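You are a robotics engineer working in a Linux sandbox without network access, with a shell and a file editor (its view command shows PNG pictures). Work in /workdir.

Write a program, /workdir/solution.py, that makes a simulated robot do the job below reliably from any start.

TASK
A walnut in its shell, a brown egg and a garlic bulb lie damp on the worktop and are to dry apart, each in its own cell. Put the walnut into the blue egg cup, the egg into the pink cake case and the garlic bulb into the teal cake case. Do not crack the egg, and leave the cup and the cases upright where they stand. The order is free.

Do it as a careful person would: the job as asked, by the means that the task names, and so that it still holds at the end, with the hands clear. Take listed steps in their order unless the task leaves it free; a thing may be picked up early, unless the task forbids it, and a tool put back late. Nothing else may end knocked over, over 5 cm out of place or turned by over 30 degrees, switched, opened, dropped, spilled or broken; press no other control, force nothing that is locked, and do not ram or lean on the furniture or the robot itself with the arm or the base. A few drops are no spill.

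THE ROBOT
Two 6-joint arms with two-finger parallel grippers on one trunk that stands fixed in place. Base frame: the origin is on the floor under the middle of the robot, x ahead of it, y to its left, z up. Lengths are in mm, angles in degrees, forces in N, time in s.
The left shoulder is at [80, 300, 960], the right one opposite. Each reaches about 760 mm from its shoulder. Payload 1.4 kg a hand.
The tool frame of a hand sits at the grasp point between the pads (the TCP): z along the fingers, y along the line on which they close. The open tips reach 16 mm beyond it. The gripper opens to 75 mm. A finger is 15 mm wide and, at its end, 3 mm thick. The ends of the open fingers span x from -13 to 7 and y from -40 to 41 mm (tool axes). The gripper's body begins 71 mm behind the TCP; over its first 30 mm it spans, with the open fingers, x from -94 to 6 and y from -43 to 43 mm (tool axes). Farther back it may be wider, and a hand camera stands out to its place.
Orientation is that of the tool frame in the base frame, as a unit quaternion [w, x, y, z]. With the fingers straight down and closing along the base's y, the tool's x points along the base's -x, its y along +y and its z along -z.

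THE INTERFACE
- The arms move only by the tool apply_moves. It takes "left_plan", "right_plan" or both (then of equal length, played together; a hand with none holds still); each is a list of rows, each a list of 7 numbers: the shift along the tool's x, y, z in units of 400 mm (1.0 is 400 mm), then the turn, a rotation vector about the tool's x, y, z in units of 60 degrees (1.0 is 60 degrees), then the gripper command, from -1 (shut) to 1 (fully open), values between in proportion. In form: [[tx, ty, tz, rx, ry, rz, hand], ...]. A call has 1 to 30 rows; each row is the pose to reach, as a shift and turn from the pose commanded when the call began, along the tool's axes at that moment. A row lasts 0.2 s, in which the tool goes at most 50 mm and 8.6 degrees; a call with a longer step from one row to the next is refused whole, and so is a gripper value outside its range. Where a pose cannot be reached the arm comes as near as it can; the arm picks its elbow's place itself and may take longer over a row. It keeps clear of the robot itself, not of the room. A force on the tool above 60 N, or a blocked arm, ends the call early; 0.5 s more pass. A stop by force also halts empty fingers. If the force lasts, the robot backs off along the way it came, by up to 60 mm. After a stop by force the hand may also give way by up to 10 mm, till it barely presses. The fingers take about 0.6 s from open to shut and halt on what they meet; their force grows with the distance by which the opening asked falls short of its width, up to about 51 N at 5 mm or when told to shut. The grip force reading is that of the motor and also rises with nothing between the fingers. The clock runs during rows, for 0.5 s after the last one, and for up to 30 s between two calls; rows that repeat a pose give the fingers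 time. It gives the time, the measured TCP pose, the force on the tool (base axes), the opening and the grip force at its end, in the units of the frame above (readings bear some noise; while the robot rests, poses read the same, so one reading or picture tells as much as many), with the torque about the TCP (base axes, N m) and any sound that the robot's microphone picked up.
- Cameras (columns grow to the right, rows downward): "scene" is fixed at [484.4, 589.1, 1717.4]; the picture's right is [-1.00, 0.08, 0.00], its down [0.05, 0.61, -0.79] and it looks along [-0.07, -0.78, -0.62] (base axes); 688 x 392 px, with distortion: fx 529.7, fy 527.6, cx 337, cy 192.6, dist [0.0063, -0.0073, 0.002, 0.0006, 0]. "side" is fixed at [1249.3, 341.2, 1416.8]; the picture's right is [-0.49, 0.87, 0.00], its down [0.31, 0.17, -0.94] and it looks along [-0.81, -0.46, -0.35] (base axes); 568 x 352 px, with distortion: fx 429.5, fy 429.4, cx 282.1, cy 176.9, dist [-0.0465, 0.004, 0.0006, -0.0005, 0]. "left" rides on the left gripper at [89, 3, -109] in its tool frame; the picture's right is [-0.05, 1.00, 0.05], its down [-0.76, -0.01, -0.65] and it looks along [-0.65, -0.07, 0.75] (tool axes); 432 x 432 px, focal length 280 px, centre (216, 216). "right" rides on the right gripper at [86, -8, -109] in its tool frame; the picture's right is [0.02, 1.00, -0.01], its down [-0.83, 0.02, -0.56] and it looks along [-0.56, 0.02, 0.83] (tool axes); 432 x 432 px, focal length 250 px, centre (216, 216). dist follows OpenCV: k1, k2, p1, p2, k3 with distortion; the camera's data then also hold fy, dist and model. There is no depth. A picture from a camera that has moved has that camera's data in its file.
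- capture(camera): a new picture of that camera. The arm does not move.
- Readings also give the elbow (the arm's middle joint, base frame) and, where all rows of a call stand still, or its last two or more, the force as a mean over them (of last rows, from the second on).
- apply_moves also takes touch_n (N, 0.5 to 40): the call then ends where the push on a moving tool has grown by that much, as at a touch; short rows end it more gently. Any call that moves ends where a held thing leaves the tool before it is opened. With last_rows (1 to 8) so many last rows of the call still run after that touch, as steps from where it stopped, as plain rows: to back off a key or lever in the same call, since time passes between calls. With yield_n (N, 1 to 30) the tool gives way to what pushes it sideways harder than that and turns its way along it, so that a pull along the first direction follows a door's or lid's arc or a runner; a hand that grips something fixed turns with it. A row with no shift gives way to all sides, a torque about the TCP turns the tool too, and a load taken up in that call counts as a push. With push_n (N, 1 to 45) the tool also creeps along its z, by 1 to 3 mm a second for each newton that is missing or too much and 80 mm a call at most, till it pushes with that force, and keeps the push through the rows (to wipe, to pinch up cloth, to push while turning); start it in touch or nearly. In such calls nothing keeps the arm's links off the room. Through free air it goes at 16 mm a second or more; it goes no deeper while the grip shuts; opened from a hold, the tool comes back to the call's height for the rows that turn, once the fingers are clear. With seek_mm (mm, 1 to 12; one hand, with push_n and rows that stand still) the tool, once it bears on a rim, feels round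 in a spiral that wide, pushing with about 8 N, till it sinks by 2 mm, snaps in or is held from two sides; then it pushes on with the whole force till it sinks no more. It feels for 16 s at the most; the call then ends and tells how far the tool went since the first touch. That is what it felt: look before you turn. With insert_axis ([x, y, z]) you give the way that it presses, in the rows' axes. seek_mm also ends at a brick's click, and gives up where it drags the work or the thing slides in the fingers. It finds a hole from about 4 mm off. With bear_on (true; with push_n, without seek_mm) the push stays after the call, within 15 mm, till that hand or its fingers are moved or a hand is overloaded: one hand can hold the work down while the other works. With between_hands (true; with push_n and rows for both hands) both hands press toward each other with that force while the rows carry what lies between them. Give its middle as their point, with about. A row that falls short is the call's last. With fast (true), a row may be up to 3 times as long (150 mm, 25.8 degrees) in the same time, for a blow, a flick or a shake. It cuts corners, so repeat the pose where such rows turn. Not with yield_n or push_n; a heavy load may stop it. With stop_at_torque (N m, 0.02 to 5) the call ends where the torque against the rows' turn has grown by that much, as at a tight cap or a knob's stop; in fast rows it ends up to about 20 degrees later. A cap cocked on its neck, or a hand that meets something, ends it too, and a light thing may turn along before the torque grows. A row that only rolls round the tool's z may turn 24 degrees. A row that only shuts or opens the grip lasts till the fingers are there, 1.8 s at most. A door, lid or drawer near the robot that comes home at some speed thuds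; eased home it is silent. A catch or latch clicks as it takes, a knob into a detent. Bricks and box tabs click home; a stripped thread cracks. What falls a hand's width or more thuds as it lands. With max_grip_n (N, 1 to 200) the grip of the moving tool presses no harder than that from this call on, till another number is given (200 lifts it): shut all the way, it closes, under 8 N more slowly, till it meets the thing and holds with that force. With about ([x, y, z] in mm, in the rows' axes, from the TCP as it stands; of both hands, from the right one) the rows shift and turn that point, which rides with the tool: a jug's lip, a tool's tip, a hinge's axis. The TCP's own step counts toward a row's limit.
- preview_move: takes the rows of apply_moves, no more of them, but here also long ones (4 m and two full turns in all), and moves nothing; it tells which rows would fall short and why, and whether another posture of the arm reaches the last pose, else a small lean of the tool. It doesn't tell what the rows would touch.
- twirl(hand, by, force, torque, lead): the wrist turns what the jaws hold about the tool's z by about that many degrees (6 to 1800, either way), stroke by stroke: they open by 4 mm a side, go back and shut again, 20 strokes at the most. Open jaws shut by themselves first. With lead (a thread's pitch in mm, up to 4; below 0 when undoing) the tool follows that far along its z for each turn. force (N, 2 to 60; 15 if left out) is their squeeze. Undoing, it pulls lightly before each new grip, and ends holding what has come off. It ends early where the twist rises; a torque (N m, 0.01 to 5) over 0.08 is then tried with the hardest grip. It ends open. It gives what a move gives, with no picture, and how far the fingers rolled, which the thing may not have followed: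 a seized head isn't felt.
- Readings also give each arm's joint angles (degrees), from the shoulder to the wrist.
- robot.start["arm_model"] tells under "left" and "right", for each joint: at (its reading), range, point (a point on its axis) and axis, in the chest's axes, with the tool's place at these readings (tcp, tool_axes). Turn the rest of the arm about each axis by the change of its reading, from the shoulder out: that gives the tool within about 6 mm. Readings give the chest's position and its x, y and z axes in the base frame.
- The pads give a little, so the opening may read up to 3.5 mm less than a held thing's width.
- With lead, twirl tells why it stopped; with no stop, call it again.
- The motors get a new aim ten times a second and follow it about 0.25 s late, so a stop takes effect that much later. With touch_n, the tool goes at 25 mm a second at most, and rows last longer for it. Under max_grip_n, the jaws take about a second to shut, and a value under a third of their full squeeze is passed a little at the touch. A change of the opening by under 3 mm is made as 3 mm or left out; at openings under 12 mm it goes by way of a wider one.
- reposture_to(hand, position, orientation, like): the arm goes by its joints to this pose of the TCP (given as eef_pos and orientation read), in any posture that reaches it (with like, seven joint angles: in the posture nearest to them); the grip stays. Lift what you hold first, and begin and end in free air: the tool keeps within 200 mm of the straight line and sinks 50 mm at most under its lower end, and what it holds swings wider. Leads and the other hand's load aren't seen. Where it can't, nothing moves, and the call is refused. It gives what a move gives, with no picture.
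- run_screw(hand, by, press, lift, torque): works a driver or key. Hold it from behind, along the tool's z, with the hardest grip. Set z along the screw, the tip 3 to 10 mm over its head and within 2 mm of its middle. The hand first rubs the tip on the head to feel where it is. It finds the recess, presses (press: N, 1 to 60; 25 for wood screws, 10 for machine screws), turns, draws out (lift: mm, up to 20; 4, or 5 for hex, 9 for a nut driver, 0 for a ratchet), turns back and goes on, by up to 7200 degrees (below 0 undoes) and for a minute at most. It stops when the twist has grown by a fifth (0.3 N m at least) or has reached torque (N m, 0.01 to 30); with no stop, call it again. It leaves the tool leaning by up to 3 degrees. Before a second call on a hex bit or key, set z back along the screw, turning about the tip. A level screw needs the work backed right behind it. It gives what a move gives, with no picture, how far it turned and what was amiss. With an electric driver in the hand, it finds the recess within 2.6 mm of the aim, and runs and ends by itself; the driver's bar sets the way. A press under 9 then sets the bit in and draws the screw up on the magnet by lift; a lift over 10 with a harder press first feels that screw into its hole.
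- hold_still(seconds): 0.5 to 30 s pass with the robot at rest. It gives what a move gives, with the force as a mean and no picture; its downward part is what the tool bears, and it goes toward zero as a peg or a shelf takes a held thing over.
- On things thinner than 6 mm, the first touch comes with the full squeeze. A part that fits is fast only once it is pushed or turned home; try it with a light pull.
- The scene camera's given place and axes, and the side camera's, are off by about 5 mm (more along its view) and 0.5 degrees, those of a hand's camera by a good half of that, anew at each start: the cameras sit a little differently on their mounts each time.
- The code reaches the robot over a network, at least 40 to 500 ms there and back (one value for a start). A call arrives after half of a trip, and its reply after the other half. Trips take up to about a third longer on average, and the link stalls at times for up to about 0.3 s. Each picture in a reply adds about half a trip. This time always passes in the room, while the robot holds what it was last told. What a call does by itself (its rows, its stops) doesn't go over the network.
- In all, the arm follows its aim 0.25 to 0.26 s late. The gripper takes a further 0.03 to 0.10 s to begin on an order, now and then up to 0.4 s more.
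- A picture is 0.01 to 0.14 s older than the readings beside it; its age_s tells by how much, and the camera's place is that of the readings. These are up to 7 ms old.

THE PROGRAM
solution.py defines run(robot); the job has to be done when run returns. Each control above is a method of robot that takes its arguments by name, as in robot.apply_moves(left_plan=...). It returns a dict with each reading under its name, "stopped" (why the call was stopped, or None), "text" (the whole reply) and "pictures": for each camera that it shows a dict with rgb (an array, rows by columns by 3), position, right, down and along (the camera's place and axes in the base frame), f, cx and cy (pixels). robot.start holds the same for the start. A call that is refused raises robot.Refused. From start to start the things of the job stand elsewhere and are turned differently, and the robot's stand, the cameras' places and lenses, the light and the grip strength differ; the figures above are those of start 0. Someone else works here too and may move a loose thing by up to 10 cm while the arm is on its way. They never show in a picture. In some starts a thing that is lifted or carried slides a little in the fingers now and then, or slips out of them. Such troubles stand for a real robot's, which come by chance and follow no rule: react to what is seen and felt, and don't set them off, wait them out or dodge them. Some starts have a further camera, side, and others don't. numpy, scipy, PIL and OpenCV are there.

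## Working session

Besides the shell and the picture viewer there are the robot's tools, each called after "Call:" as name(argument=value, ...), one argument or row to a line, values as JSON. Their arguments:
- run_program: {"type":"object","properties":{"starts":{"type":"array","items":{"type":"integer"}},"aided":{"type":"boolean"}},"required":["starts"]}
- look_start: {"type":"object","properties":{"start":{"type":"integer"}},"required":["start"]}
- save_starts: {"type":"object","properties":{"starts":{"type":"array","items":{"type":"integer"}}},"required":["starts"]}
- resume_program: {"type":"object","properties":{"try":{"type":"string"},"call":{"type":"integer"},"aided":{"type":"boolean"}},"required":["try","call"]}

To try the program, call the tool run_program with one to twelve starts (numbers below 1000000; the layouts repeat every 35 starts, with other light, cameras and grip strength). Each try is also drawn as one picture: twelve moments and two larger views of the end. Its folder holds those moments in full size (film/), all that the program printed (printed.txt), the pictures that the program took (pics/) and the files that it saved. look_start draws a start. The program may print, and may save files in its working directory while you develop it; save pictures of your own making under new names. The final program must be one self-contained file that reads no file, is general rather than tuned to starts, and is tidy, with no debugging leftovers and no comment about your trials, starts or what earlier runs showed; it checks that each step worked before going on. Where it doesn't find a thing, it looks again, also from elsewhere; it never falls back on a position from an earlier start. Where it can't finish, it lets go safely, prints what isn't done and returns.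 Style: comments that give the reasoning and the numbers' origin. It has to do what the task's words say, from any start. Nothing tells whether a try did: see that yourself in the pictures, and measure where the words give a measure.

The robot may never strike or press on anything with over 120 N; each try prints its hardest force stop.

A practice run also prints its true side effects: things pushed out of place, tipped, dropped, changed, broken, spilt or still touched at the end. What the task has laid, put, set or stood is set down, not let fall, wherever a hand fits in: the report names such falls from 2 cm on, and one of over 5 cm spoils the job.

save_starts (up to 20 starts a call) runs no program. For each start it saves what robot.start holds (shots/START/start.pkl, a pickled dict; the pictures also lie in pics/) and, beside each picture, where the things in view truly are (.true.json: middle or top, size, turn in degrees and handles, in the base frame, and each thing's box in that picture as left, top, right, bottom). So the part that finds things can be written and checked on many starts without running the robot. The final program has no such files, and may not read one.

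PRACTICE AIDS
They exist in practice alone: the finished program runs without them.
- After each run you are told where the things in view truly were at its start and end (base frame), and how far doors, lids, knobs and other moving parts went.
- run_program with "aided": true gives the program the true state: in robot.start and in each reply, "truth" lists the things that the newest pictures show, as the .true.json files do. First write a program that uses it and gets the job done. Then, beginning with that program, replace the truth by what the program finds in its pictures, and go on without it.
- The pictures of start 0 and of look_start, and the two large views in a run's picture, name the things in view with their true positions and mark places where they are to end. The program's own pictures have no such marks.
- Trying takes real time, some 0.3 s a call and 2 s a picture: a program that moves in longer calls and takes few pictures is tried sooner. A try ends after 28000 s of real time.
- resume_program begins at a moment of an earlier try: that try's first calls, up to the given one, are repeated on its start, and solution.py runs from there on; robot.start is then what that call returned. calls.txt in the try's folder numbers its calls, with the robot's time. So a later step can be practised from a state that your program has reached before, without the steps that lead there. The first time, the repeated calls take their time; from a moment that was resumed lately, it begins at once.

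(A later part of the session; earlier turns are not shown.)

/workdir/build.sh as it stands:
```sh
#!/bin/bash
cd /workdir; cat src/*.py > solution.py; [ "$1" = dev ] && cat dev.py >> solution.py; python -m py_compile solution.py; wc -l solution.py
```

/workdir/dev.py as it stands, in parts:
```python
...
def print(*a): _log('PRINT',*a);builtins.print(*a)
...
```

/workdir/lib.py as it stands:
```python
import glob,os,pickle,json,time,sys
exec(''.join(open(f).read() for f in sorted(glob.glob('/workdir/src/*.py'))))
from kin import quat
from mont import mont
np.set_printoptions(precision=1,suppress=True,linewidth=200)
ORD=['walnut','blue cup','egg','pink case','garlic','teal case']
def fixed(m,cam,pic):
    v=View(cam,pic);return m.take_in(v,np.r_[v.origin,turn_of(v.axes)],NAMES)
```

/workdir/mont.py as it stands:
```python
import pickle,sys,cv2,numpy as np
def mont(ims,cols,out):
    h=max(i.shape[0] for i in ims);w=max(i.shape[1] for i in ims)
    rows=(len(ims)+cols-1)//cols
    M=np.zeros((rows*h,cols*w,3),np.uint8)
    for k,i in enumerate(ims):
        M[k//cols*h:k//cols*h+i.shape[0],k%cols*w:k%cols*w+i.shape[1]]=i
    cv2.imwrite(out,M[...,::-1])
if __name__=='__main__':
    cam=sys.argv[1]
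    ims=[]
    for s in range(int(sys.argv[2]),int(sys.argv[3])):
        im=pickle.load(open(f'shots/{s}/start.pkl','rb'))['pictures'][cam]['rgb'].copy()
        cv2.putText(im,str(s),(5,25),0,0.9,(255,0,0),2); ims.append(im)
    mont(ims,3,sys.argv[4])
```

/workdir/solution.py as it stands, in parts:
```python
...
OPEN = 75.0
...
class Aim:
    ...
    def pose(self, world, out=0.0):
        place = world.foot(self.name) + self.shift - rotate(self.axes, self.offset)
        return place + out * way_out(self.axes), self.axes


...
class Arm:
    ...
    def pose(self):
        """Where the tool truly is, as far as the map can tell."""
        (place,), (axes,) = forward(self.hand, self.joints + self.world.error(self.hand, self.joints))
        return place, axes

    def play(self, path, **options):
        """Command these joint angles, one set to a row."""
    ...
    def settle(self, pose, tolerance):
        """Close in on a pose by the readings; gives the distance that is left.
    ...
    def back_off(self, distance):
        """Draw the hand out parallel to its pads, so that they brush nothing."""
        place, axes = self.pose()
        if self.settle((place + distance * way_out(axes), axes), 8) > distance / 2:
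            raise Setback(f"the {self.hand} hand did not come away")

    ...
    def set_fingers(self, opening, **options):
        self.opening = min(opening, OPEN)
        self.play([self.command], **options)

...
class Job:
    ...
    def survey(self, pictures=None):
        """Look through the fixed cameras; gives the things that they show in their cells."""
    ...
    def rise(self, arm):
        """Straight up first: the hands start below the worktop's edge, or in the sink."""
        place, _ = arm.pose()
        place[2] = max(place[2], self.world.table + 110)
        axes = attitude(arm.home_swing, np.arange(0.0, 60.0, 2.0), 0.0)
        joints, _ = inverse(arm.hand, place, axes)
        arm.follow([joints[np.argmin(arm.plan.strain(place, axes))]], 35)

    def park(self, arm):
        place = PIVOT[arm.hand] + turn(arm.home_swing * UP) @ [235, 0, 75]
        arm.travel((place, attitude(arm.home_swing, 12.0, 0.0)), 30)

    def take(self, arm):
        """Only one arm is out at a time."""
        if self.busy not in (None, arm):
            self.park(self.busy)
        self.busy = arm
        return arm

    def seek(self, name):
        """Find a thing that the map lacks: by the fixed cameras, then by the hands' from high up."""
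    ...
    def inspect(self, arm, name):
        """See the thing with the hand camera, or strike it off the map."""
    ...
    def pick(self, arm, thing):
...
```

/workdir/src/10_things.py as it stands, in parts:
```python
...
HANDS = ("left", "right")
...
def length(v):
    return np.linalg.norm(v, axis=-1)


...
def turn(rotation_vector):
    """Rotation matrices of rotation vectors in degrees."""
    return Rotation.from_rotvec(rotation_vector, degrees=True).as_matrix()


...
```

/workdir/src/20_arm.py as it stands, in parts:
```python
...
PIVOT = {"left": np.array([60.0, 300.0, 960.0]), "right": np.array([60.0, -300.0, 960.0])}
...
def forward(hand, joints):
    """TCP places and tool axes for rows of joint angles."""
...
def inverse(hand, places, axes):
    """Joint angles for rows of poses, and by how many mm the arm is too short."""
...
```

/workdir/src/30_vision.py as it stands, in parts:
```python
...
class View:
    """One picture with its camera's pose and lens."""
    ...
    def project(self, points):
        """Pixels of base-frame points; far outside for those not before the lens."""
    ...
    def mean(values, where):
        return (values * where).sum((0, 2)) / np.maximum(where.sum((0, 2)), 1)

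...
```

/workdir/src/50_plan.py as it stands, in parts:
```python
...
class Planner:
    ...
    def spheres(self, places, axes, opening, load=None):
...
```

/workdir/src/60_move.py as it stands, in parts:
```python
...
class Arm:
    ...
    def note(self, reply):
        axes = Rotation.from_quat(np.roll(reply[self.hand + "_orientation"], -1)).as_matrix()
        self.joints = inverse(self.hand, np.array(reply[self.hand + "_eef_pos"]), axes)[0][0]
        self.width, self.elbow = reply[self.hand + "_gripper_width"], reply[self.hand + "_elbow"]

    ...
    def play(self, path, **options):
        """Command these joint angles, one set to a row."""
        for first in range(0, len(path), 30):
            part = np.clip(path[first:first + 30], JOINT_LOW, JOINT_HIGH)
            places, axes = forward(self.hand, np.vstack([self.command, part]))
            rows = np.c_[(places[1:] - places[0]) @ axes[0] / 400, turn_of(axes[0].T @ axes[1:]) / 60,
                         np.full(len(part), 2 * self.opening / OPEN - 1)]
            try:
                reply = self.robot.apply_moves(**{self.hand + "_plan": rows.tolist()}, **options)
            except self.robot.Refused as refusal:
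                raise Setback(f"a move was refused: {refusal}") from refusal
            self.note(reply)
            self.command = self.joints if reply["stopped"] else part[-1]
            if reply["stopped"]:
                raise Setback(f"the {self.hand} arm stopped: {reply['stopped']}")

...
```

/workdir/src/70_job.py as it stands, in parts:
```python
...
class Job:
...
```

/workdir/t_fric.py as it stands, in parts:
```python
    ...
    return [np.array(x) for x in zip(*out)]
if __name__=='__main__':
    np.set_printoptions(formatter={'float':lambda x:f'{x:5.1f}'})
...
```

View /workdir/runs/010_start3/film.png

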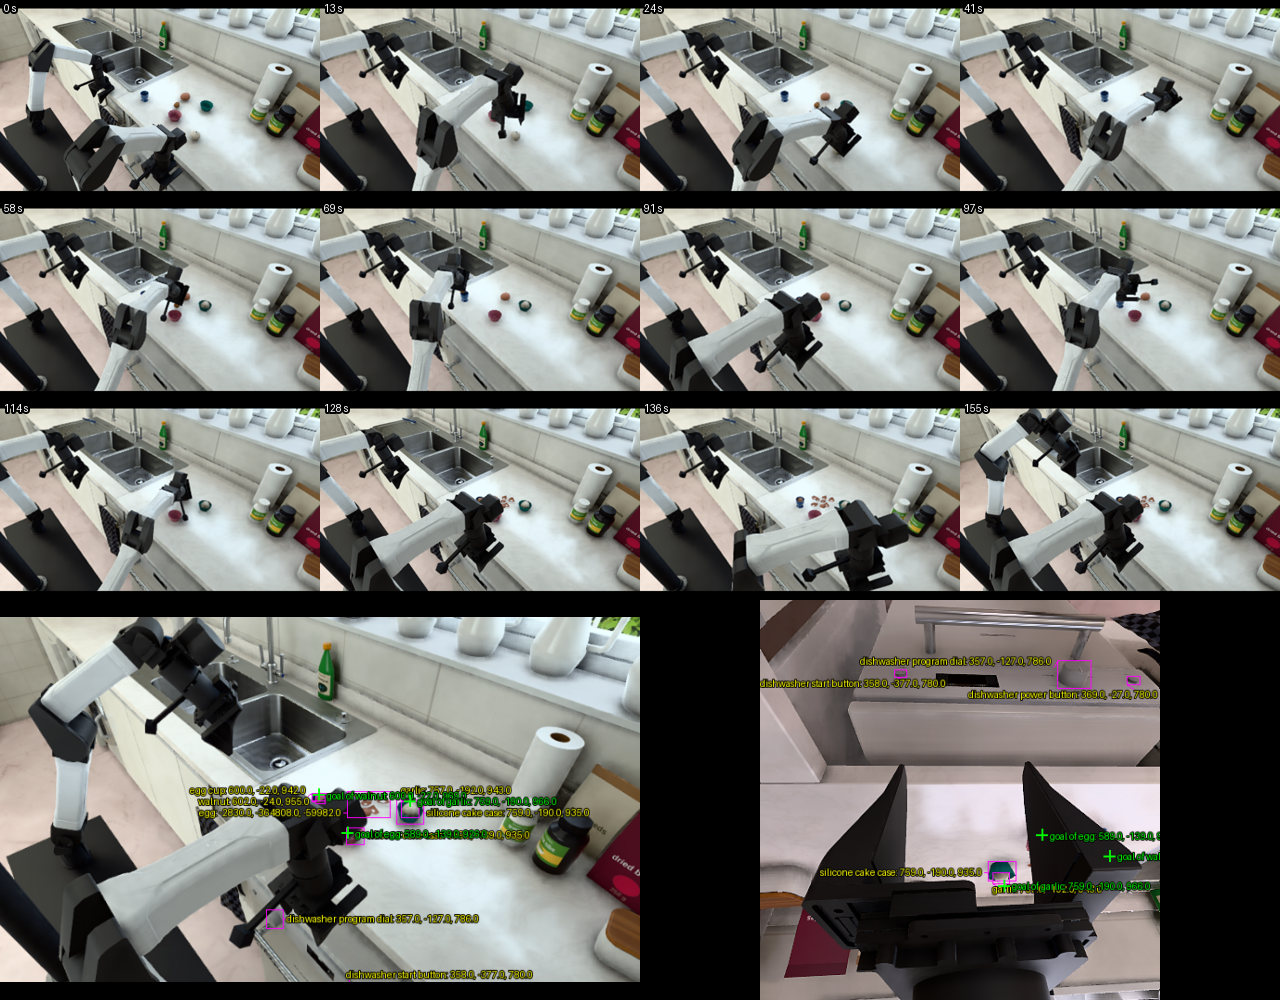

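```bash
cd /workdir && cat > lg.sh <<'EOF'
#!/bin/bash
# lg.sh RUN t0 t1
awk -v a=$2 -v b=$3 '$1+0>=a && $1+0<=b' runs/$1/out.txt | grep -v "  path" | sed 's/ q \[.*//; s/table [0-9.]* \[[^]]*\]//; s/array//g; s/  */ /g' | cut -c1-170
EOF
chmod +x lg.sh; ./lg.sh 010_start10 20 62; echo; ./lg.sh 010_start16 20 175
```

```text
21 settle err [-0.6 0.8 2.2] Fz -1.7 
21 VIEW 8 right ...pg. 
23 settle err [-0.1 -0.1 1.5] Fz 1.5 
23 VIEW 9 right ...pg. 
28 settle err [ 0.5 -0.4 -0.3] Fz -0.8 
31 fingers (0,) 40.7 14.9 tcp [ 509.8 -326.6 24.7] 
33 settle err [ 0.8 -0.1 -4. ] Fz -4.4 rlic@515,-325,37/0
33 load [-2.9 0. 5.1] 40.7
33 VIEW 10 right ...p.. 
33 PLAN release teal case right r 750 [-12.9 66.4 86.4 27.6 0. ] slope 66 w 45.7 strain [0.] gaps [21.1 1.3]
37 load [-2.9 0. 5.1] 40.7
37 VIEW 11 right ...... rlic@786,-358,52/66
37 PLAN release teal case right r 750 [-10.8 65.8 86.1 27.3 0. ] slope 66 w 45.7 strain [0.] gaps [20.8 1.2]
39 settle err [-1.2 0.4 0.3] Fz -1.5 rlic@803,-365,54/68 case@818,-369,15/0
39 load [-2.9 0. 5.1] 40.7
39 VIEW 12 right ...... 
46 settle err [1. 1.3 2.5] Fz 1.1 rlic@812,-366,48/67 case@817,-369,14/2
47 fingers (45.7,) 46.0 0.0 tcp [ 804.7 -362. 57.9] rlic@831,-366,33/65 case@823,-369,13/0
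51 settle err [ 0.7 -1.3 -3.3] Fz 0.0 rlic@768,-399,19/141 case@802,-387,25/70
51 VIEW 13 right ...... 
51 FILLED right garlic True 0.44
51 PLAN look teal case right r 750 [ 0. 46. -100.6 1. 0. 136.8] slope -45 w 75.0 strain [0.] gaps [68.8 86.4]
58 VIEW 14 right ..e... 
58 FILLED right garlic True 0.67
58 PLAN look teal case right r 750 [ 25.1 48.2 -92.7 6.7 0. 124.8] slope -48 w 75.0 strain [0.] gaps [56.1 75.4]
60 VIEW 15 right ..e... 
60 FILLED right garlic True 0.33
60 PRINT the garlic is not seen in the teal case

20 settle err [-0.8 -0.2 2.6] Fz 0.9 
20 VIEW 9 right ..e..t 
25 settle err [-0.4 0.1 -0.4] Fz -1.6 
27 fingers (0,) 40.1 11.3 tcp [ 578.8 -313.3 25.9] rlic@587,-319,20/0
30 settle err [-1.1 -0.3 -5.7] Fz -0.6 rlic@576,-318,35/1
30 load [-0.3 0. 4.6] 39.8
30 VIEW 10 right ..e... rlic@576,-318,36/1
30 PLAN release teal case right r 722 [ 10.1 66.4 -20. 20.6 0.7] slope -18 w 44.8 strain [0.] gaps [1.9 2.3]
32 load [-0.3 0. 4.6] 39.8
32 VIEW 11 right ...... rlic@760,-309,64/36
32 PLAN release teal case right r 722 [ 7.6 65.2 -18.7 18.4 0.5] slope -17 w 44.8 strain [0.] gaps [2.2 1.2]
34 settle err [-1.4 -0.8 2.3] Fz -1.7 rlic@775,-311,51/36
34 load [3.6 0. 6. ] 39.8
34 VIEW 12 right .....t 
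37 settle err [ 0.5 -0. 0.9] Fz 0.8 rlic@787,-306,44/36
39 fingers (44.8,) 44.9 0.1 tcp [ 779.4 -307.2 49.8] rlic@785,-308,22/30 case@789,-309,15/0
42 settle err [ 2. 0.6 -1.5] Fz -0.4 rlic@785,-306,22/29 case@788,-307,15/0
42 VIEW 13 right ...... 
42 FILLED right garlic True 1.0
42 PLAN look pink case right r 505 [ 0.2 28. 2. 14.9 0. 135.6] slope 1 w 75.0 strain [0.] gaps [123.8 100. ]
44 VIEW 14 right ...p.. 
44 PLAN look egg right r 675 [ 0.3 37. -93.7 9.1 0. 123.9] slope -37 w 75.0 strain [0.] gaps [81.2 71.6]
48 VIEW 15 right wbe... 
48 PLAN grasp egg right r 675 [-21.7 54.8 15.8 0.5 0. 3.6] slope 13 w 48.5 strain [0.] gaps [3.7 6.4]
53 VIEW 16 right w.e... 
53 PLAN grasp egg right r 676 [-23.2 56.1 13.7 0.4 0. 4.7] slope 11 w 48.2 strain [0.] gaps [3. 6.8]
54 settle err [ 0.1 -2.1 1.1] Fz 1.9 
56 settle err [-1.5 0.6 3. ] Fz -1.9 
56 VIEW 17 right w.e... 
62 settle err [-0.2 -1.1 -4.7] Fz -0.5 case@547,-113,25/70
62 VIEW 18 right w.e... 
67 settle err [0.3 0.3 0. ] Fz -0.6 case@548,-113,25/70
70 fingers (0,) 42.2 7.9 tcp [ 709.8 -119.3 23.2] egg@718,-123,20/0
74 settle err [-1.3 0.9 3.4] Fz -2.9 egg@707,-126,46/1
74 load [ 0.3 -0. 3.7] 42.2
74 VIEW 19 right w..... 
74 PLAN release pink case right r 505 [ -2.9 42.1 -15.3 18.7 0.1] slope -10 w 47.2 strain [0.] gaps [23.8 1.2]
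77 load [-0.2 -0. 4.6] 42.2
77 VIEW 20 right ...p.. egg@530,-133,65/27 case@532,-144,15/0
77 PLAN release pink case right r 505 [ -1.9 39.4 -13.5 18. 0.2] slope -9 w 47.2 strain [0.] gaps [24.1 1.2]
80 settle err [-1. 0.8 0.9] Fz -2.4 egg@530,-138,54/27
80 load [ 0.3 -0. 3.9] 42.2
80 VIEW 21 right ...... 
86 settle err [-1.5 -1. -3. ] Fz -0.7 egg@536,-140,37/26 case@535,-140,15/1
87 fingers (47.2,) 43.7 0.1 tcp [ 530.7 -130.1 40.3] egg@536,-140,32/15 case@534,-139,16/1
90 settle err [1.3 0.1 0.1] Fz 1.2 egg@520,-140,78/14 case@518,-139,62/1
90 VIEW 22 right ...... 
90 FILLED right egg True 0.0
90 PLAN look pink case right r 505 [ 0.2 28. -8.8 15. 0. 125.8] slope -4 w 75.0 strain [0.] gaps [112.9 74.3]
92 VIEW 23 right ...... egg@496,-141,121/13 case@491,-140,105/11
92 FILLED right egg True 0.0
92 PLAN look pink case right r 505 [ 27.8 28.1 -12. 14. 0. 130.9] slope -6 w 75.0 strain [0.] gaps [115.9 78.7]
93 VIEW 24 right ...... egg@502,-162,125/15 case@498,-164,110/11
93 FILLED right egg True 0.0
93 PRINT the egg is not seen in the pink case
96 settle err [ 2. 1.2 -4.2] Fz -5.8 egg@494,-169,174/11 case@489,-171,158/11
98 VIEW 25 scene wb.... egg@296,-299,118/2 case@289,-295,108/27
98 FILLED scene garlic True 0.67
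98 VIEW 26 side wb.... 
98 FILLED side garlic True 0.89
98 PLAN look blue cup right r 743 [ -0.6 44.7 110.2 5.5 0. 127. ] slope 41 w 75.0 strain [0.] gaps [72.7 61.8]
102 VIEW 27 right .b.... egg@659,-30,99/50 case@666,-19,97/70
102 PLAN look walnut right r 773 [ -1.8 48.1 110.9 7.3 0. 128.9] slope 44 w 75.0 strain [0.] gaps [58. 68.4]
103 VIEW 28 right wb.... egg@706,-78,92/55 case@715,-68,91/74
103 PLAN grasp walnut right r 774 [ 13.3 74.7 -61.2 3.2 0. 10.7] slope -58 w 33.4 strain [0.] gaps [-4.9 14.4]
110 VIEW 29 right ...... egg@741,-68,39/74 case@752,-70,30/53
110 PLAN look walnut right r 774 [ -1.2 48.8 109.9 3. 0. 129.6] slope 45 w 75.0 strain [0.] gaps [58.3 68.3]
116 VIEW 30 right wb.... egg@705,-76,83/51 case@715,-65,84/75
116 PLAN grasp walnut right r 775 [ 10.9 74.6 -61. 2.9 0. 11. ] slope -57 w 33.4 strain [0.] gaps [-5. 10.9]
123 VIEW 31 right w..... egg@742,-57,44/77 case@753,-59,34/53
123 PLAN grasp walnut right r 774 [ 14.1 74.9 -61.5 1.3 0. 11. ] slope -58 w 33.5 strain [0.] gaps [-5.8 15.9]
125 settle err [-0.9 1.6 4.6] Fz 1.8 egg@751,-60,35/77 case@762,-61,26/54
130 settle err [ 2.4 0.8 11.2] Fz 5.0 lnut@816,-48,14/0 egg@776,-55,35/79 case@787,-56,26/56
130 VIEW 32 right ...... 
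137 settle err [ 4.2 1.8 16.4] Fz 4.9 lnut@833,-47,14/0 egg@793,-49,34/80 case@805,-50,26/58
137 VIEW 33 right ...... 
142 settle err [ 4.1 1.8 18.4] Fz 5.6 lnut@838,-47,14/0 egg@798,-47,34/80 case@809,-49,26/58
144 fingers (0,) 39.1 14.9 tcp [785.5 -50. 28.9] egg@794,-46,31/81 case@807,-49,25/68
151 settle err [ 0.3 -1.8 -4.2] Fz -2.6 egg@784,-52,44/79 case@805,-54,25/70
151 load [ 7.1 0. 10. ] 39.4
151 VIEW 34 right ...... 
151 PLAN release blue cup right r 744 [ 8. 72.9 -14. 15.3 1.8] slope -13 w 44.4 strain [0.] gaps [1.2 1.4]
154 load [10.4 0. 9.8] 39.4
154 VIEW 35 right .b.... egg@713,4,72/67 case@804,-58,25/70
154 PLAN release blue cup right r 745 [ 16.9 71.6 -24.5 4.4 2.3] slope -23 w 44.4 strain [0.] gaps [1.3 1.2]
156 settle err [-2.7 -1. 1.3] Fz 0.3 egg@712,15,73/68
156 load [12.4 0. 9.7] 39.4
156 VIEW 36 right .b.... 
162 settle err [2.1 1.2 9.6] Fz 2.9 cup@737,19,24/4 egg@737,24,63/71
163 fingers (44.4,) 44.2 0.0 tcp [726.4 18.5 64.4] cup@736,19,25/6 egg@734,24,63/73
167 settle err [ 1.1 -1. -3.3] Fz -0.1 cup@743,-76,20/87 egg@618,-82,19/25
167 VIEW 37 right ...... cup@743,-75,20/87
167 FILLED right walnut True 0.0
167 PLAN look blue cup right r 746 [ 0.9 45.6 -108.6 -2.4 0. 123.3] slope -43 w 75.0 strain [0.] gaps [70.2 69.7]
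170 VIEW 38 right ..e... {'egg': ([617.2, -73.7])} 
170 FILLED right walnut True 0.0
170 PLAN look blue cup right r 746 [ 24.9 47.8 -91.9 3.6 0. 137.4] slope -48 w 75.0 strain [0.] gaps [74.5 34.7]
172 VIEW 39 right ...... 
172 FILLED right walnut True 0.0
172 PRINT the walnut is not seen in the blue cup
174 settle err [ 1.2 3. -2.5] Fz -0.8 
```

View /workdir/runs/010_start16/film.png

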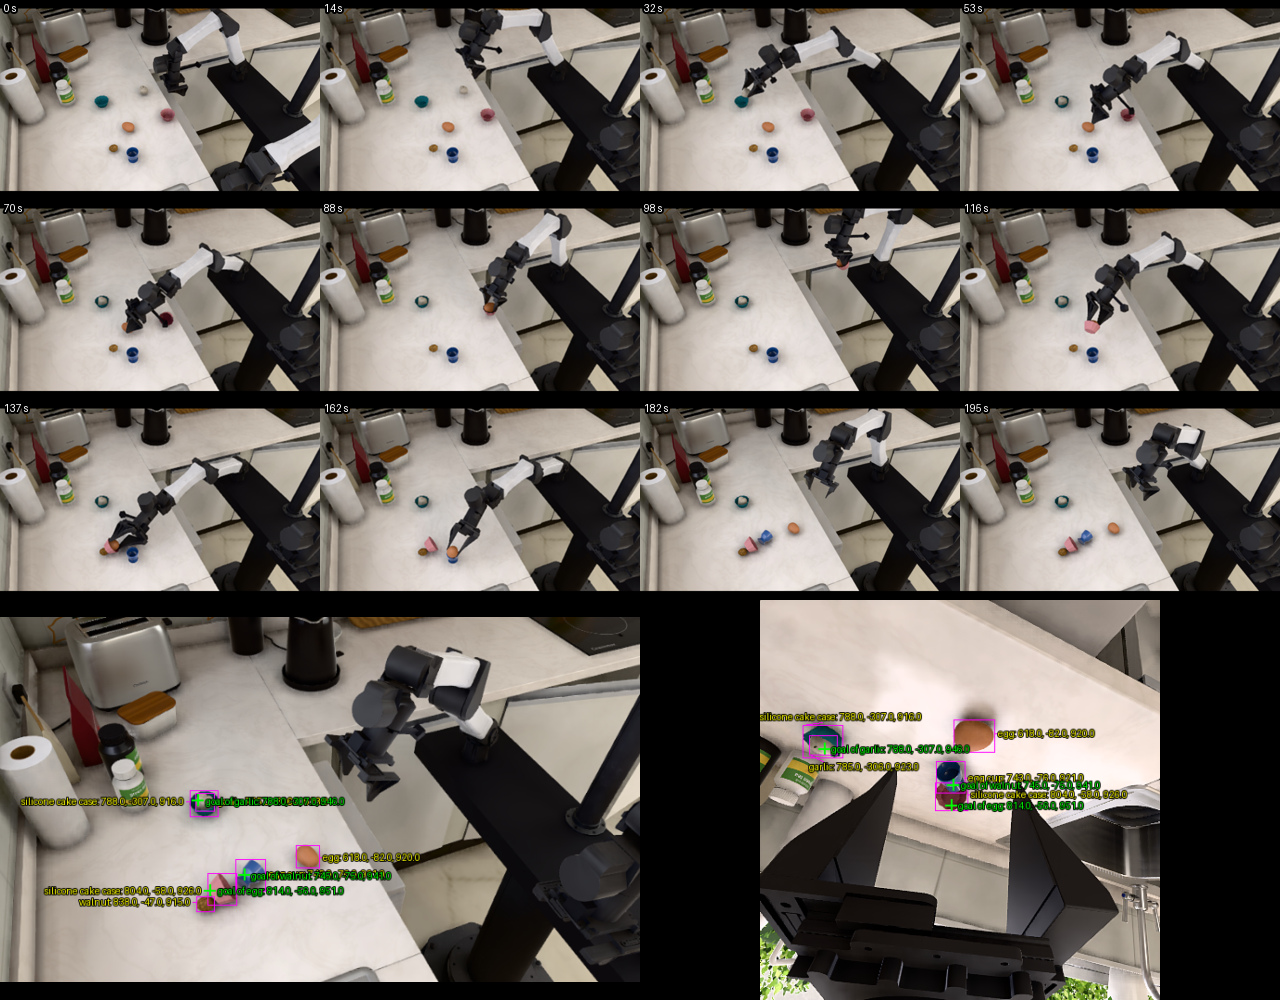

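```bash
cd /workdir && cat > t_body.py <<'EOF'
from lib import *
import re
ims=[]
for run in sys.argv[1:]:
    start,log=pickle.load(open(f'runs/{run}/log.pkl','rb'))
    class F: pass
    r=F();r.start=start;j=Job(r)
    errs=re.findall(r'VIEW \d+ right \S+ table \S+ \[([^\]]*)\]',open(f'runs/{run}/out.txt').read())
    err=np.median([list(map(float,e.split())) for e in errs],axis=0)
    last=start;n=0
    for k,kw,rep in log:
        if 'time' in rep: last=rep
        if k=='capture' and kw['camera'] in('scene','side') and n<2:
            n+=1
            a=j.arms[1];a.note(last);v=View(kw['camera'],rep['pictures'][kw['camera']])
            P,R=a.plan.spheres(*forward('right',a.joints+err),75.);P=P[0]
            c=v.project(P.mean(0));S=5;h=55
            im=cv2.warpAffine(rep['pictures'][kw['camera']]['rgb'],np.array([[S,0,-S*(c[0]-h)],[0,S,-S*(c[1]-h-10)]]),(2*h*S,2*h*S),flags=cv2.INTER_CUBIC)
            im=(255*(im/255)**.55).astype(np.uint8)
            for p,rr in zip(P[-9:-3],R[-9:-3]):
                u=(v.project(p)-c+[h,h+10])*S;cv2.circle(im,tuple(u.astype(int)),max(1,int(rr*S*v.lens[0,0]/((p-v.origin)@v.axes[:,2]))),(255,0,0),1)
            for p in P[:80]:
                u=(v.project(p)-c+[h,h+10])*S;cv2.circle(im,tuple(u.astype(int)),1,(0,255,0),1)
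            ims.append(im)
mont(ims,3,'v/a.png')
EOF
python t_body.py 010_start16 009_start2 010_start3
```

```text
(no output)
```

View /workdir/v/a.png

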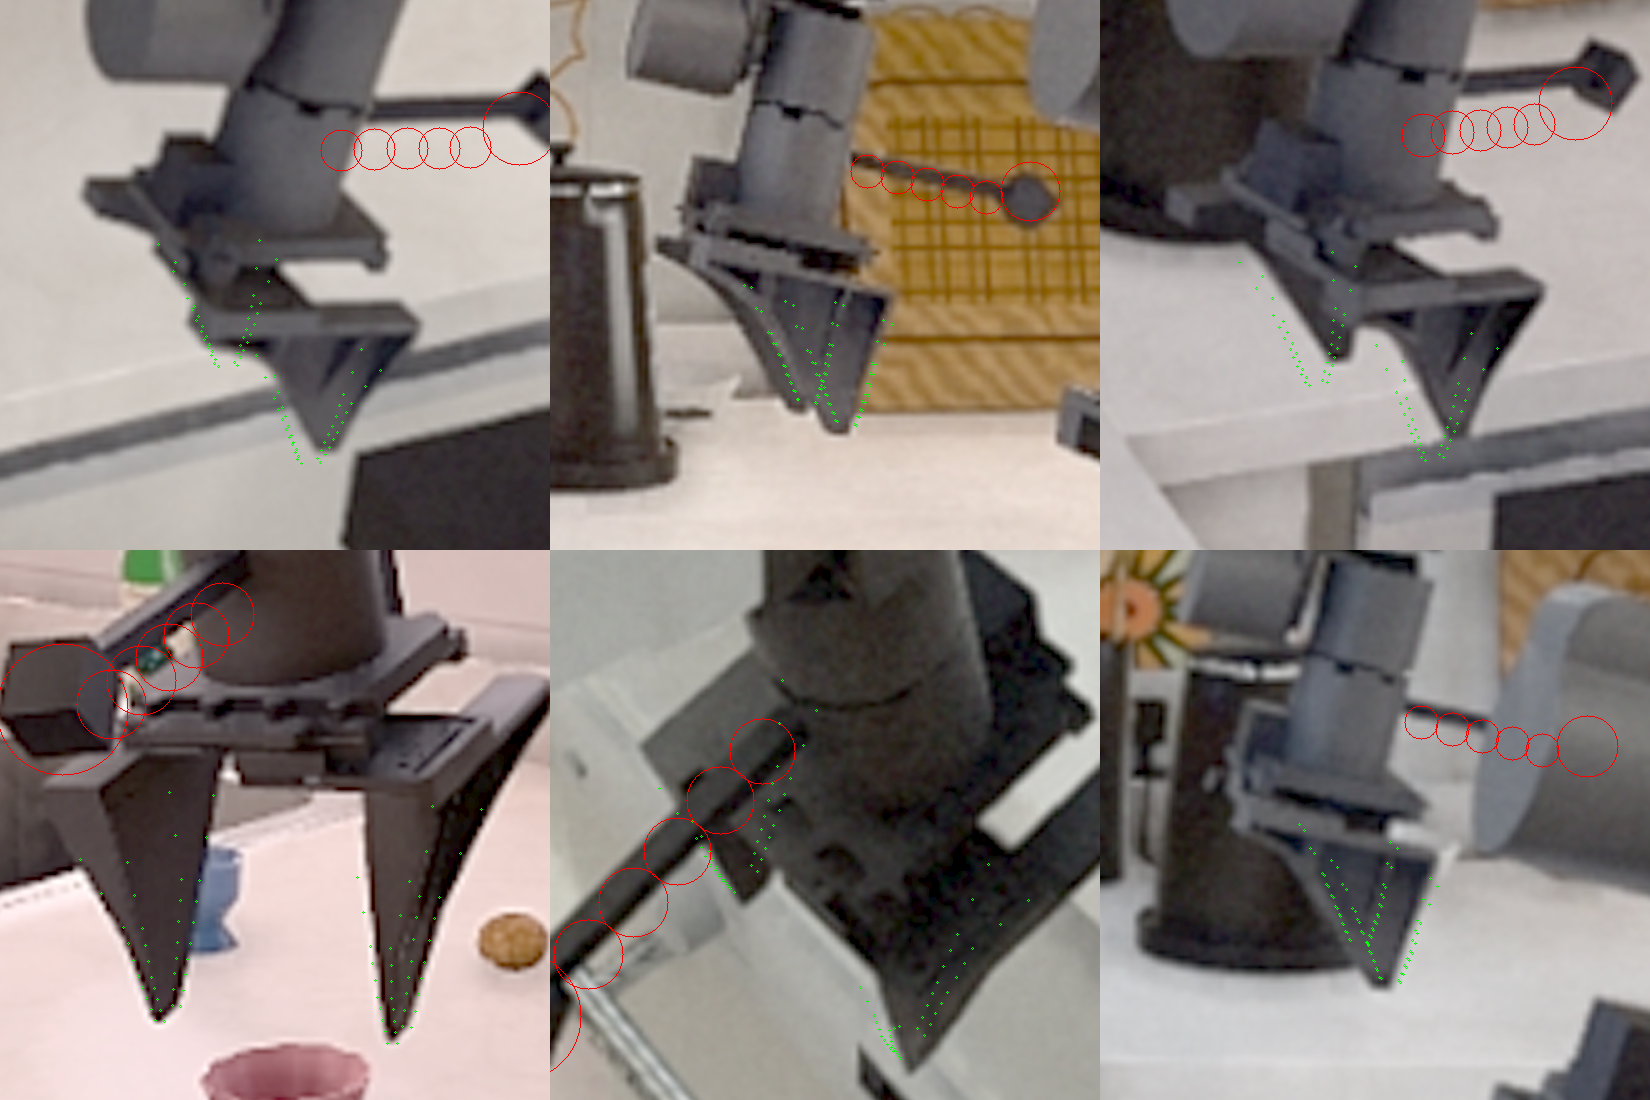

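```bash
cd /workdir && cat > t_set.py <<'EOF'
from lib import *
def seq(run,hand='right'):
    start,log=pickle.load(open(f'runs/{run}/log.pkl','rb'))
    class F: pass
    r=F();r.start=start;a=Job(r).arms[HANDS.index(hand)];cmd=a.joints.copy();out=[]
    for k,kw,rep in log:
        if k!='apply_moves' or hand+'_plan' not in kw: continue
        (p,),(A,)=forward(hand,cmd);rows=np.array(kw[hand+'_plan']);row=rows[-1]
        new=inverse(hand,p+A@row[:3]*400,A@turn(row[3:6]*60))[0][0];q0=a.joints.copy();a.note(rep)
        out.append((rep['time'],len(rows),cmd,new,q0,a.joints.copy()));cmd=a.joints.copy() if rep['stopped'] else new
    return out
if __name__=='__main__':
    np.set_printoptions(precision=2)
    for t,n,c0,c1,q0,q1 in seq(sys.argv[1]):
        if float(sys.argv[2])<=t<=float(sys.argv[3]):
            print(f'{t:.1f}',n,'dc',(c1-c0)[:4],'dq',(q1-q0)[:4],'q-c',(q1-c1)[:4],'z',round(forward('right',q1)[0][0,2],1))
EOF
python t_set.py 010_start16 54 68; echo; python t_set.py 010_start16 79 87
```

```text
54.1 1 dc [ 0.44  1.25  0.71 -1.98] dq [ 0.26  1.61  0.94 -2.35] q-c [-0.06 -0.12 -0.93  0.64] z 966.9
55.2 2 dc [ 0.04  2.81 -1.69 -1.44] dq [ 0.08  2.58 -1.34 -1.28] q-c [-0.02 -0.35 -0.58  0.8 ] z 951.9
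56.2 1 dc [-0.02  1.   -0.75 -0.55] dq [ 0.01  0.77 -0.45 -0.8 ] q-c [ 0.01 -0.59 -0.28  0.55] z 948.8
57.3 1 dc [ 0.1   2.96 -2.93  0.17] dq [ 0.14  3.11 -4.6   0.47] q-c [ 0.05 -0.44 -1.96  0.85] z 946.2
58.2 1 dc [-0.02  0.67  0.59 -0.46] dq [-0.17  0.07  1.76 -2.6 ] q-c [-0.1  -1.04 -0.79 -1.29] z 940.1
59.1 1 dc [ 0.1   0.62 -0.65  1.36] dq [ 0.05  0.96 -0.32  2.33] q-c [-0.14 -0.7  -0.46 -0.31] z 924.7
59.9 1 dc [ 0.06 -0.05 -0.42 -0.27] dq [ 0.09  0.5  -1.05  0.83] q-c [-0.11 -0.15 -1.09  0.79] z 924.4
60.7 1 dc [-0.01 -0.4   0.31 -0.85] dq [ 0.07  0.22 -0.51  0.01] q-c [-0.03  0.47 -1.91  1.65] z 925.7
61.5 1 dc [-0.06 -0.55  0.67 -0.86] dq [ 0.03 -0.84  2.18 -2.2 ] q-c [ 0.05  0.19 -0.4   0.31] z 925.7
62.3 1 dc [-0.07  0.03 -0.85  0.68] dq [-0.1   0.08 -0.32  0.2 ] q-c [ 0.02  0.24  0.14 -0.17] z 926.4
63.4 1 dc [-0.04  0.66 -1.29  0.47] dq [ 0.01 -0.02 -0.36  0.27] q-c [ 0.07 -0.44  1.07 -0.37] z 928.4
64.2 1 dc [-0.07  0.59 -0.78  0.02] dq [-0.07  0.4  -1.7   0.25] q-c [ 0.07 -0.63  0.16 -0.14] z 935.5
65.0 1 dc [-0.02  0.31  0.41 -0.15] dq [-0.06 -0.08  0.86 -0.46] q-c [ 0.03 -1.01  0.61 -0.45] z 931.3
65.8 1 dc [ 0.02  0.36 -0.19  0.17] dq [ 0.1   0.56 -0.33  0.58] q-c [ 0.1  -0.81  0.47 -0.04] z 925.7
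66.6 1 dc [-0.05 -0.03  0.04 -0.24] dq [ 0.03 -0.15  0.3  -0.28] q-c [ 0.18 -0.92  0.73 -0.08] z 926.0
67.4 1 dc [-0.07  0.07 -0.17 -0.04] dq [-0.12  0.18 -0.39 -0.04] q-c [ 0.13 -0.81  0.51 -0.08] z 926.8

79.2 1 dc [-0.72  1.51 -0.84  0.18] dq [-0.59  1.65 -1.12  0.47] q-c [ 0.27 -0.6   1.02 -0.08] z 961.8
80.0 1 dc [-0.31  0.35 -0.06 -0.15] dq [-0.22  0.36 -0.07 -0.06] q-c [ 0.35 -0.6   1.02  0.02] z 959.4
80.9 1 dc [-0.24  1.39  0.3  -1.66] dq [-0.3   1.59  0.07 -1.02] q-c [ 0.3  -0.4   0.79  0.65] z 947.9
81.7 1 dc [-0.07  0.18  0.37 -1.  ] dq [-0.34  0.16 -0.03 -0.92] q-c [ 0.04 -0.42  0.38  0.73] z 948.5
82.5 1 dc [ 0.16  0.06  0.4  -0.36] dq [ 0.04  0.03  0.02 -0.2 ] q-c [-0.08 -0.45  0.    0.89] z 948.5
83.3 1 dc [ 0.13  0.04  0.38 -0.22] dq [ 0.23 -0.01  0.26 -0.7 ] q-c [ 0.02 -0.49 -0.12  0.4 ] z 948.4
84.2 1 dc [-0.03  0.04  0.2   0.27] dq [-0.18 -0.01  0.14 -0.12] q-c [-0.13 -0.54 -0.18  0.01] z 947.8
85.0 1 dc [0.1  0.05 0.1  0.36] dq [ 0.2  -0.03  0.22 -0.57] q-c [-0.03 -0.63 -0.07 -0.92] z 947.9
85.8 1 dc [-0.04  0.07 -0.05  0.76] dq [-0.16  0.17  0.3   1.1 ] q-c [-0.14 -0.53  0.28 -0.58] z 942.2
```

```bash
cd /workdir && cat > t_set2.py <<'EOF'
from t_set import *
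D=[]
for k,run in enumerate(sorted(os.listdir('runs'))):
    if run[:3] in('009','010'):
        for t,n,c0,c1,q0,q1 in seq(run): D.append((k,n,*(c1-c0),*(q1-q0),*(q0-c0)))
D=np.array(D);pickle.dump(D,open('steps.pkl','wb'));print(len(D))
ims=[]
for sel in (D[:,1]==1,D[:,1]>1):
  for j in range(5):
    im=np.full((320,320,3),255,np.uint8);S=80 if sel[0]==(D[0,1]==1) else 20
    dc,dq,o=D[sel,2+j],D[sel,8+j],D[sel,14+j]
    for g in range(-8,9): cv2.line(im,(160+g*S,0),(160+g*S,320),(220,)*3);cv2.line(im,(0,160+g*80),(320,160+g*80),(220,)*3)
    for a,b,c in zip(dc,dq,o):
        y=b if S==80 else c+b-a
        w=np.clip(c/0.8,-1,1);cv2.circle(im,(int(160+a*S),int(160-y*80)),2,(int(127+127*w),int(180*(1-abs(w))),int(127-127*w)),-1)
    ims.append(im)
mont(ims,5,'v/a.png')
EOF
python t_set2.py
```

```text
900
```

View /workdir/v/a.png

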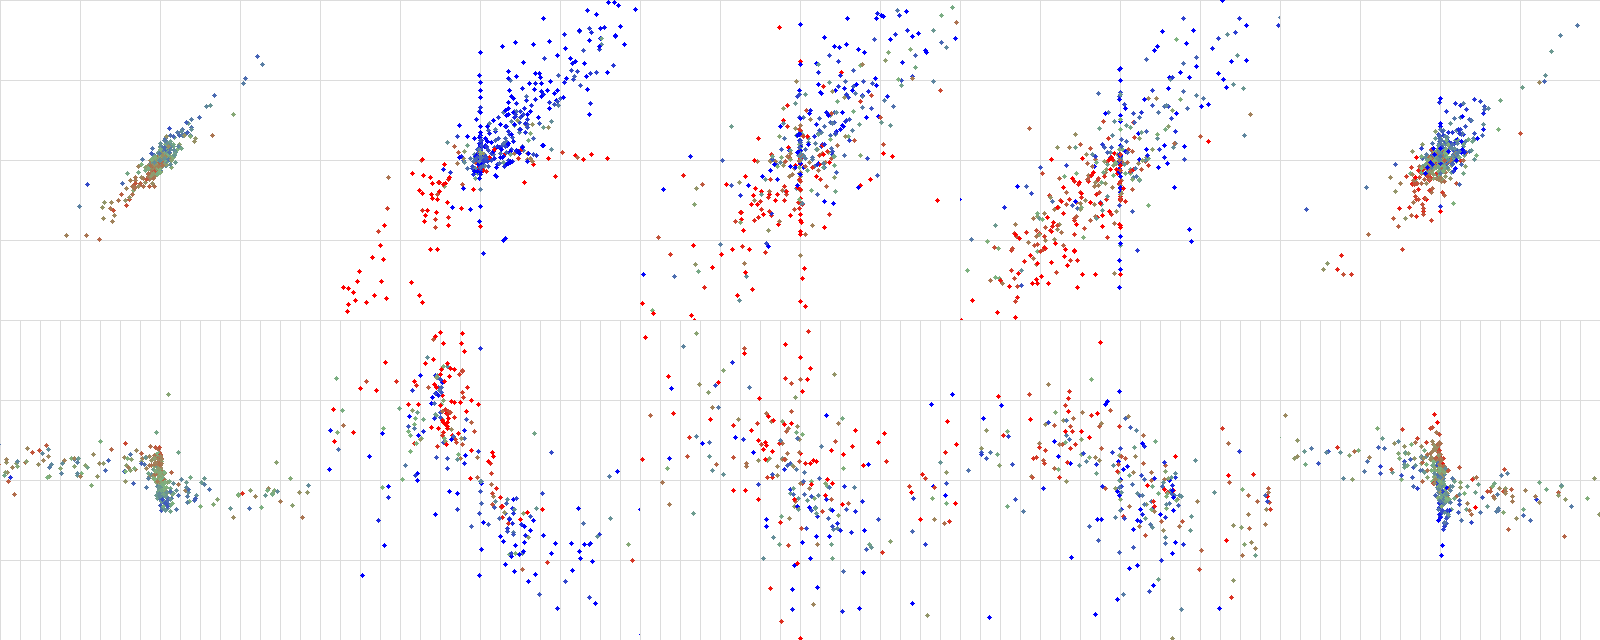

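```bash
cd /workdir && cat > t_set3.py <<'EOF'
from t_set import *
np.set_printoptions(precision=2)
def rz(q):
    p=forward('right',q)[0][0]-PIVOT['right'];return np.array([np.hypot(*p[:2]),p[2]])
Z=[];X=[];Y=[];Q=[]
for k,run in enumerate(sorted(os.listdir('runs'))):
    if run[:3] in('009','010'):
        z=[]
        for t,n,c0,c1,q0,q1 in seq(run):
            if np.abs(c1-c0).max()<1e-4: z.append(f'{(rz(q1)-rz(q0))[1]:.1f}/{(rz(c0)-rz(q0))[1]:.0f}')
            elif n==1: X.append(np.r_[(c1-c0)[1:4],(c0-q0)[1:4],1]);Y.append((q1-q0)[1:4]);Q.append((q0,q1,c0,c1))
        print(run,*z)
X=np.array(X);Y=np.array(Y);B=np.linalg.lstsq(X,Y,rcond=None)[0];print(B.T);R=Y-X@B;print(R.std(0),np.corrcoef(R.T))
E=np.array([rz(q1)-rz(q1-np.r_[0,r,0,0]) for r,(q0,q1,_,_) in zip(R,Q)]);print('tcp resid',E.std(0),np.median(np.abs(E),0))
A=np.array([np.r_[rz(c1)-rz(c0),rz(c0)-rz(q0),1] for q0,q1,c0,c1 in Q]);T=np.array([rz(q1)-rz(q0) for q0,q1,c0,c1 in Q])
for lo,hi in((0,1.5),(1.5,3),(3,6),(6,20)):
    s=(length(A[:,:2])>lo)&(length(A[:,:2])<hi);B=np.linalg.lstsq(A[s],T[s],rcond=None)[0];print(lo,hi,s.sum(),B.T[0],B.T[1],(T[s]-A[s]@B).std(0))
EOF
python t_set3.py
```

```text
009_start0 -0.3/0 -0.8/-1 -1.8/0 5.0/19 -3.5/-7 -0.1/-3
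009_start1 -0.0/-6 -0.3/-3 -0.1/-1 -0.1/1 2.6/6 -0.4/-1
009_start2 -1.5/-3 0.8/-3 -2.6/-8 0.2/-1 -1.6/-2 0.8/-3
009_start5 0.0/-6 -1.5/-4 0.1/-1 -0.5/-2 0.2/-6 0.4/-1
010_start10 0.1/1 4.3/-18 -0.6/-5 1.4/-1 -6.4/-29 1.4/-2
010_start14 0.4/-2 0.3/-3 -1.5/-5 -0.4/-3 -3.9/-25 -0.1/-6
010_start16 1.2/-3 3.0/-2 -0.3/-6 0.1/-4 -7.0/-81 0.0/-43
010_start23 -3.5/-6 -0.6/-5 -4.5/-35 0.3/1
010_start3 -3.9/-7 1.4/-4 -2.2/-6 0.0/-3 -3.3/-21 1.4/0
010_start31 -2.2/-5 0.2/-3 -0.2/6 1.3/3 -7.0/-50 -0.3/-4
[[ 0.82 -0.05 -0.06  0.15 -0.14 -0.03 -0.07]
 [ 0.15  1.07  0.12 -0.08  0.31 -0.1   0.03]
 [-0.1  -0.07  0.86 -0.06 -0.21  0.13 -0.01]]
[0.39 0.66 0.49] [[ 1.   -0.68  0.58]
 [-0.68  1.   -0.78]
 [ 0.58 -0.78  1.  ]]
tcp resid [1.   3.23] [0.57 1.79]
0 1.5 37 [ 0.66 -0.07  0.16 -0.04 -0.32] [ 0.39  0.61  0.09 -0.03 -0.92] [0.58 0.98]
1.5 3 69 [ 0.66  0.07  0.28 -0.07 -0.07] [ 0.2   0.69  0.07 -0.05 -0.4 ] [0.8  1.77]
3 6 141 [ 0.97  0.01  0.31 -0.05 -0.2 ] [ 0.22  0.75  0.15 -0.04 -0.58] [0.89 2.86]
6 20 187 [ 0.95  0.04  0.27 -0.07 -0.01] [ 0.28  0.98 -0.59  0.05  0.69] [1.15 3.99]
```

```bash
cd /workdir && ./build.sh dev && cat >> solution.py <<'EOF'

def _work(self):
    world=self.world;self.survey(self.robot.start["pictures"])
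    for arm in self.arms: self.rise(arm);self.park(arm)
    arm=self.take(self.arms[1]);self.inspect(arm,'pink case')
    def egg(): return [t['centre'] for t in _S['truth'] if t['name']=='egg']
    if abs(egg()[0][0]-601)>2:
        for h in (22,28,33,38,43,48,54):
            self.pick(arm,'egg');p,A=arm.pose();p[2]+=world.table+20.5+h-(p+A@arm.load.offset)[2]
            arm.settle((p,A),1.5);z=egg()[0][2]-_S['z']-20.5;arm.load=world.held=None;arm.set_fingers(arm.width+10)
            print('drop',z,egg())
            if not egg() or egg()[0][2]<0: break
            arm.back_off(55);arm.opening=OPEN;self.take(None);self.seek('egg');self.take(arm)
    else:
        self.pick(arm,'egg')
        for f in (12,15,18,21,24,28,32,36,42,50):
            arm.play([arm.command]*4,max_grip_n=f);print('grip',f,_S['r']['right_gripper_force'],arm.width,egg())
            if arm.width<30: break
Job.work=_work
EOF
```

```text
1221 solution.py
```

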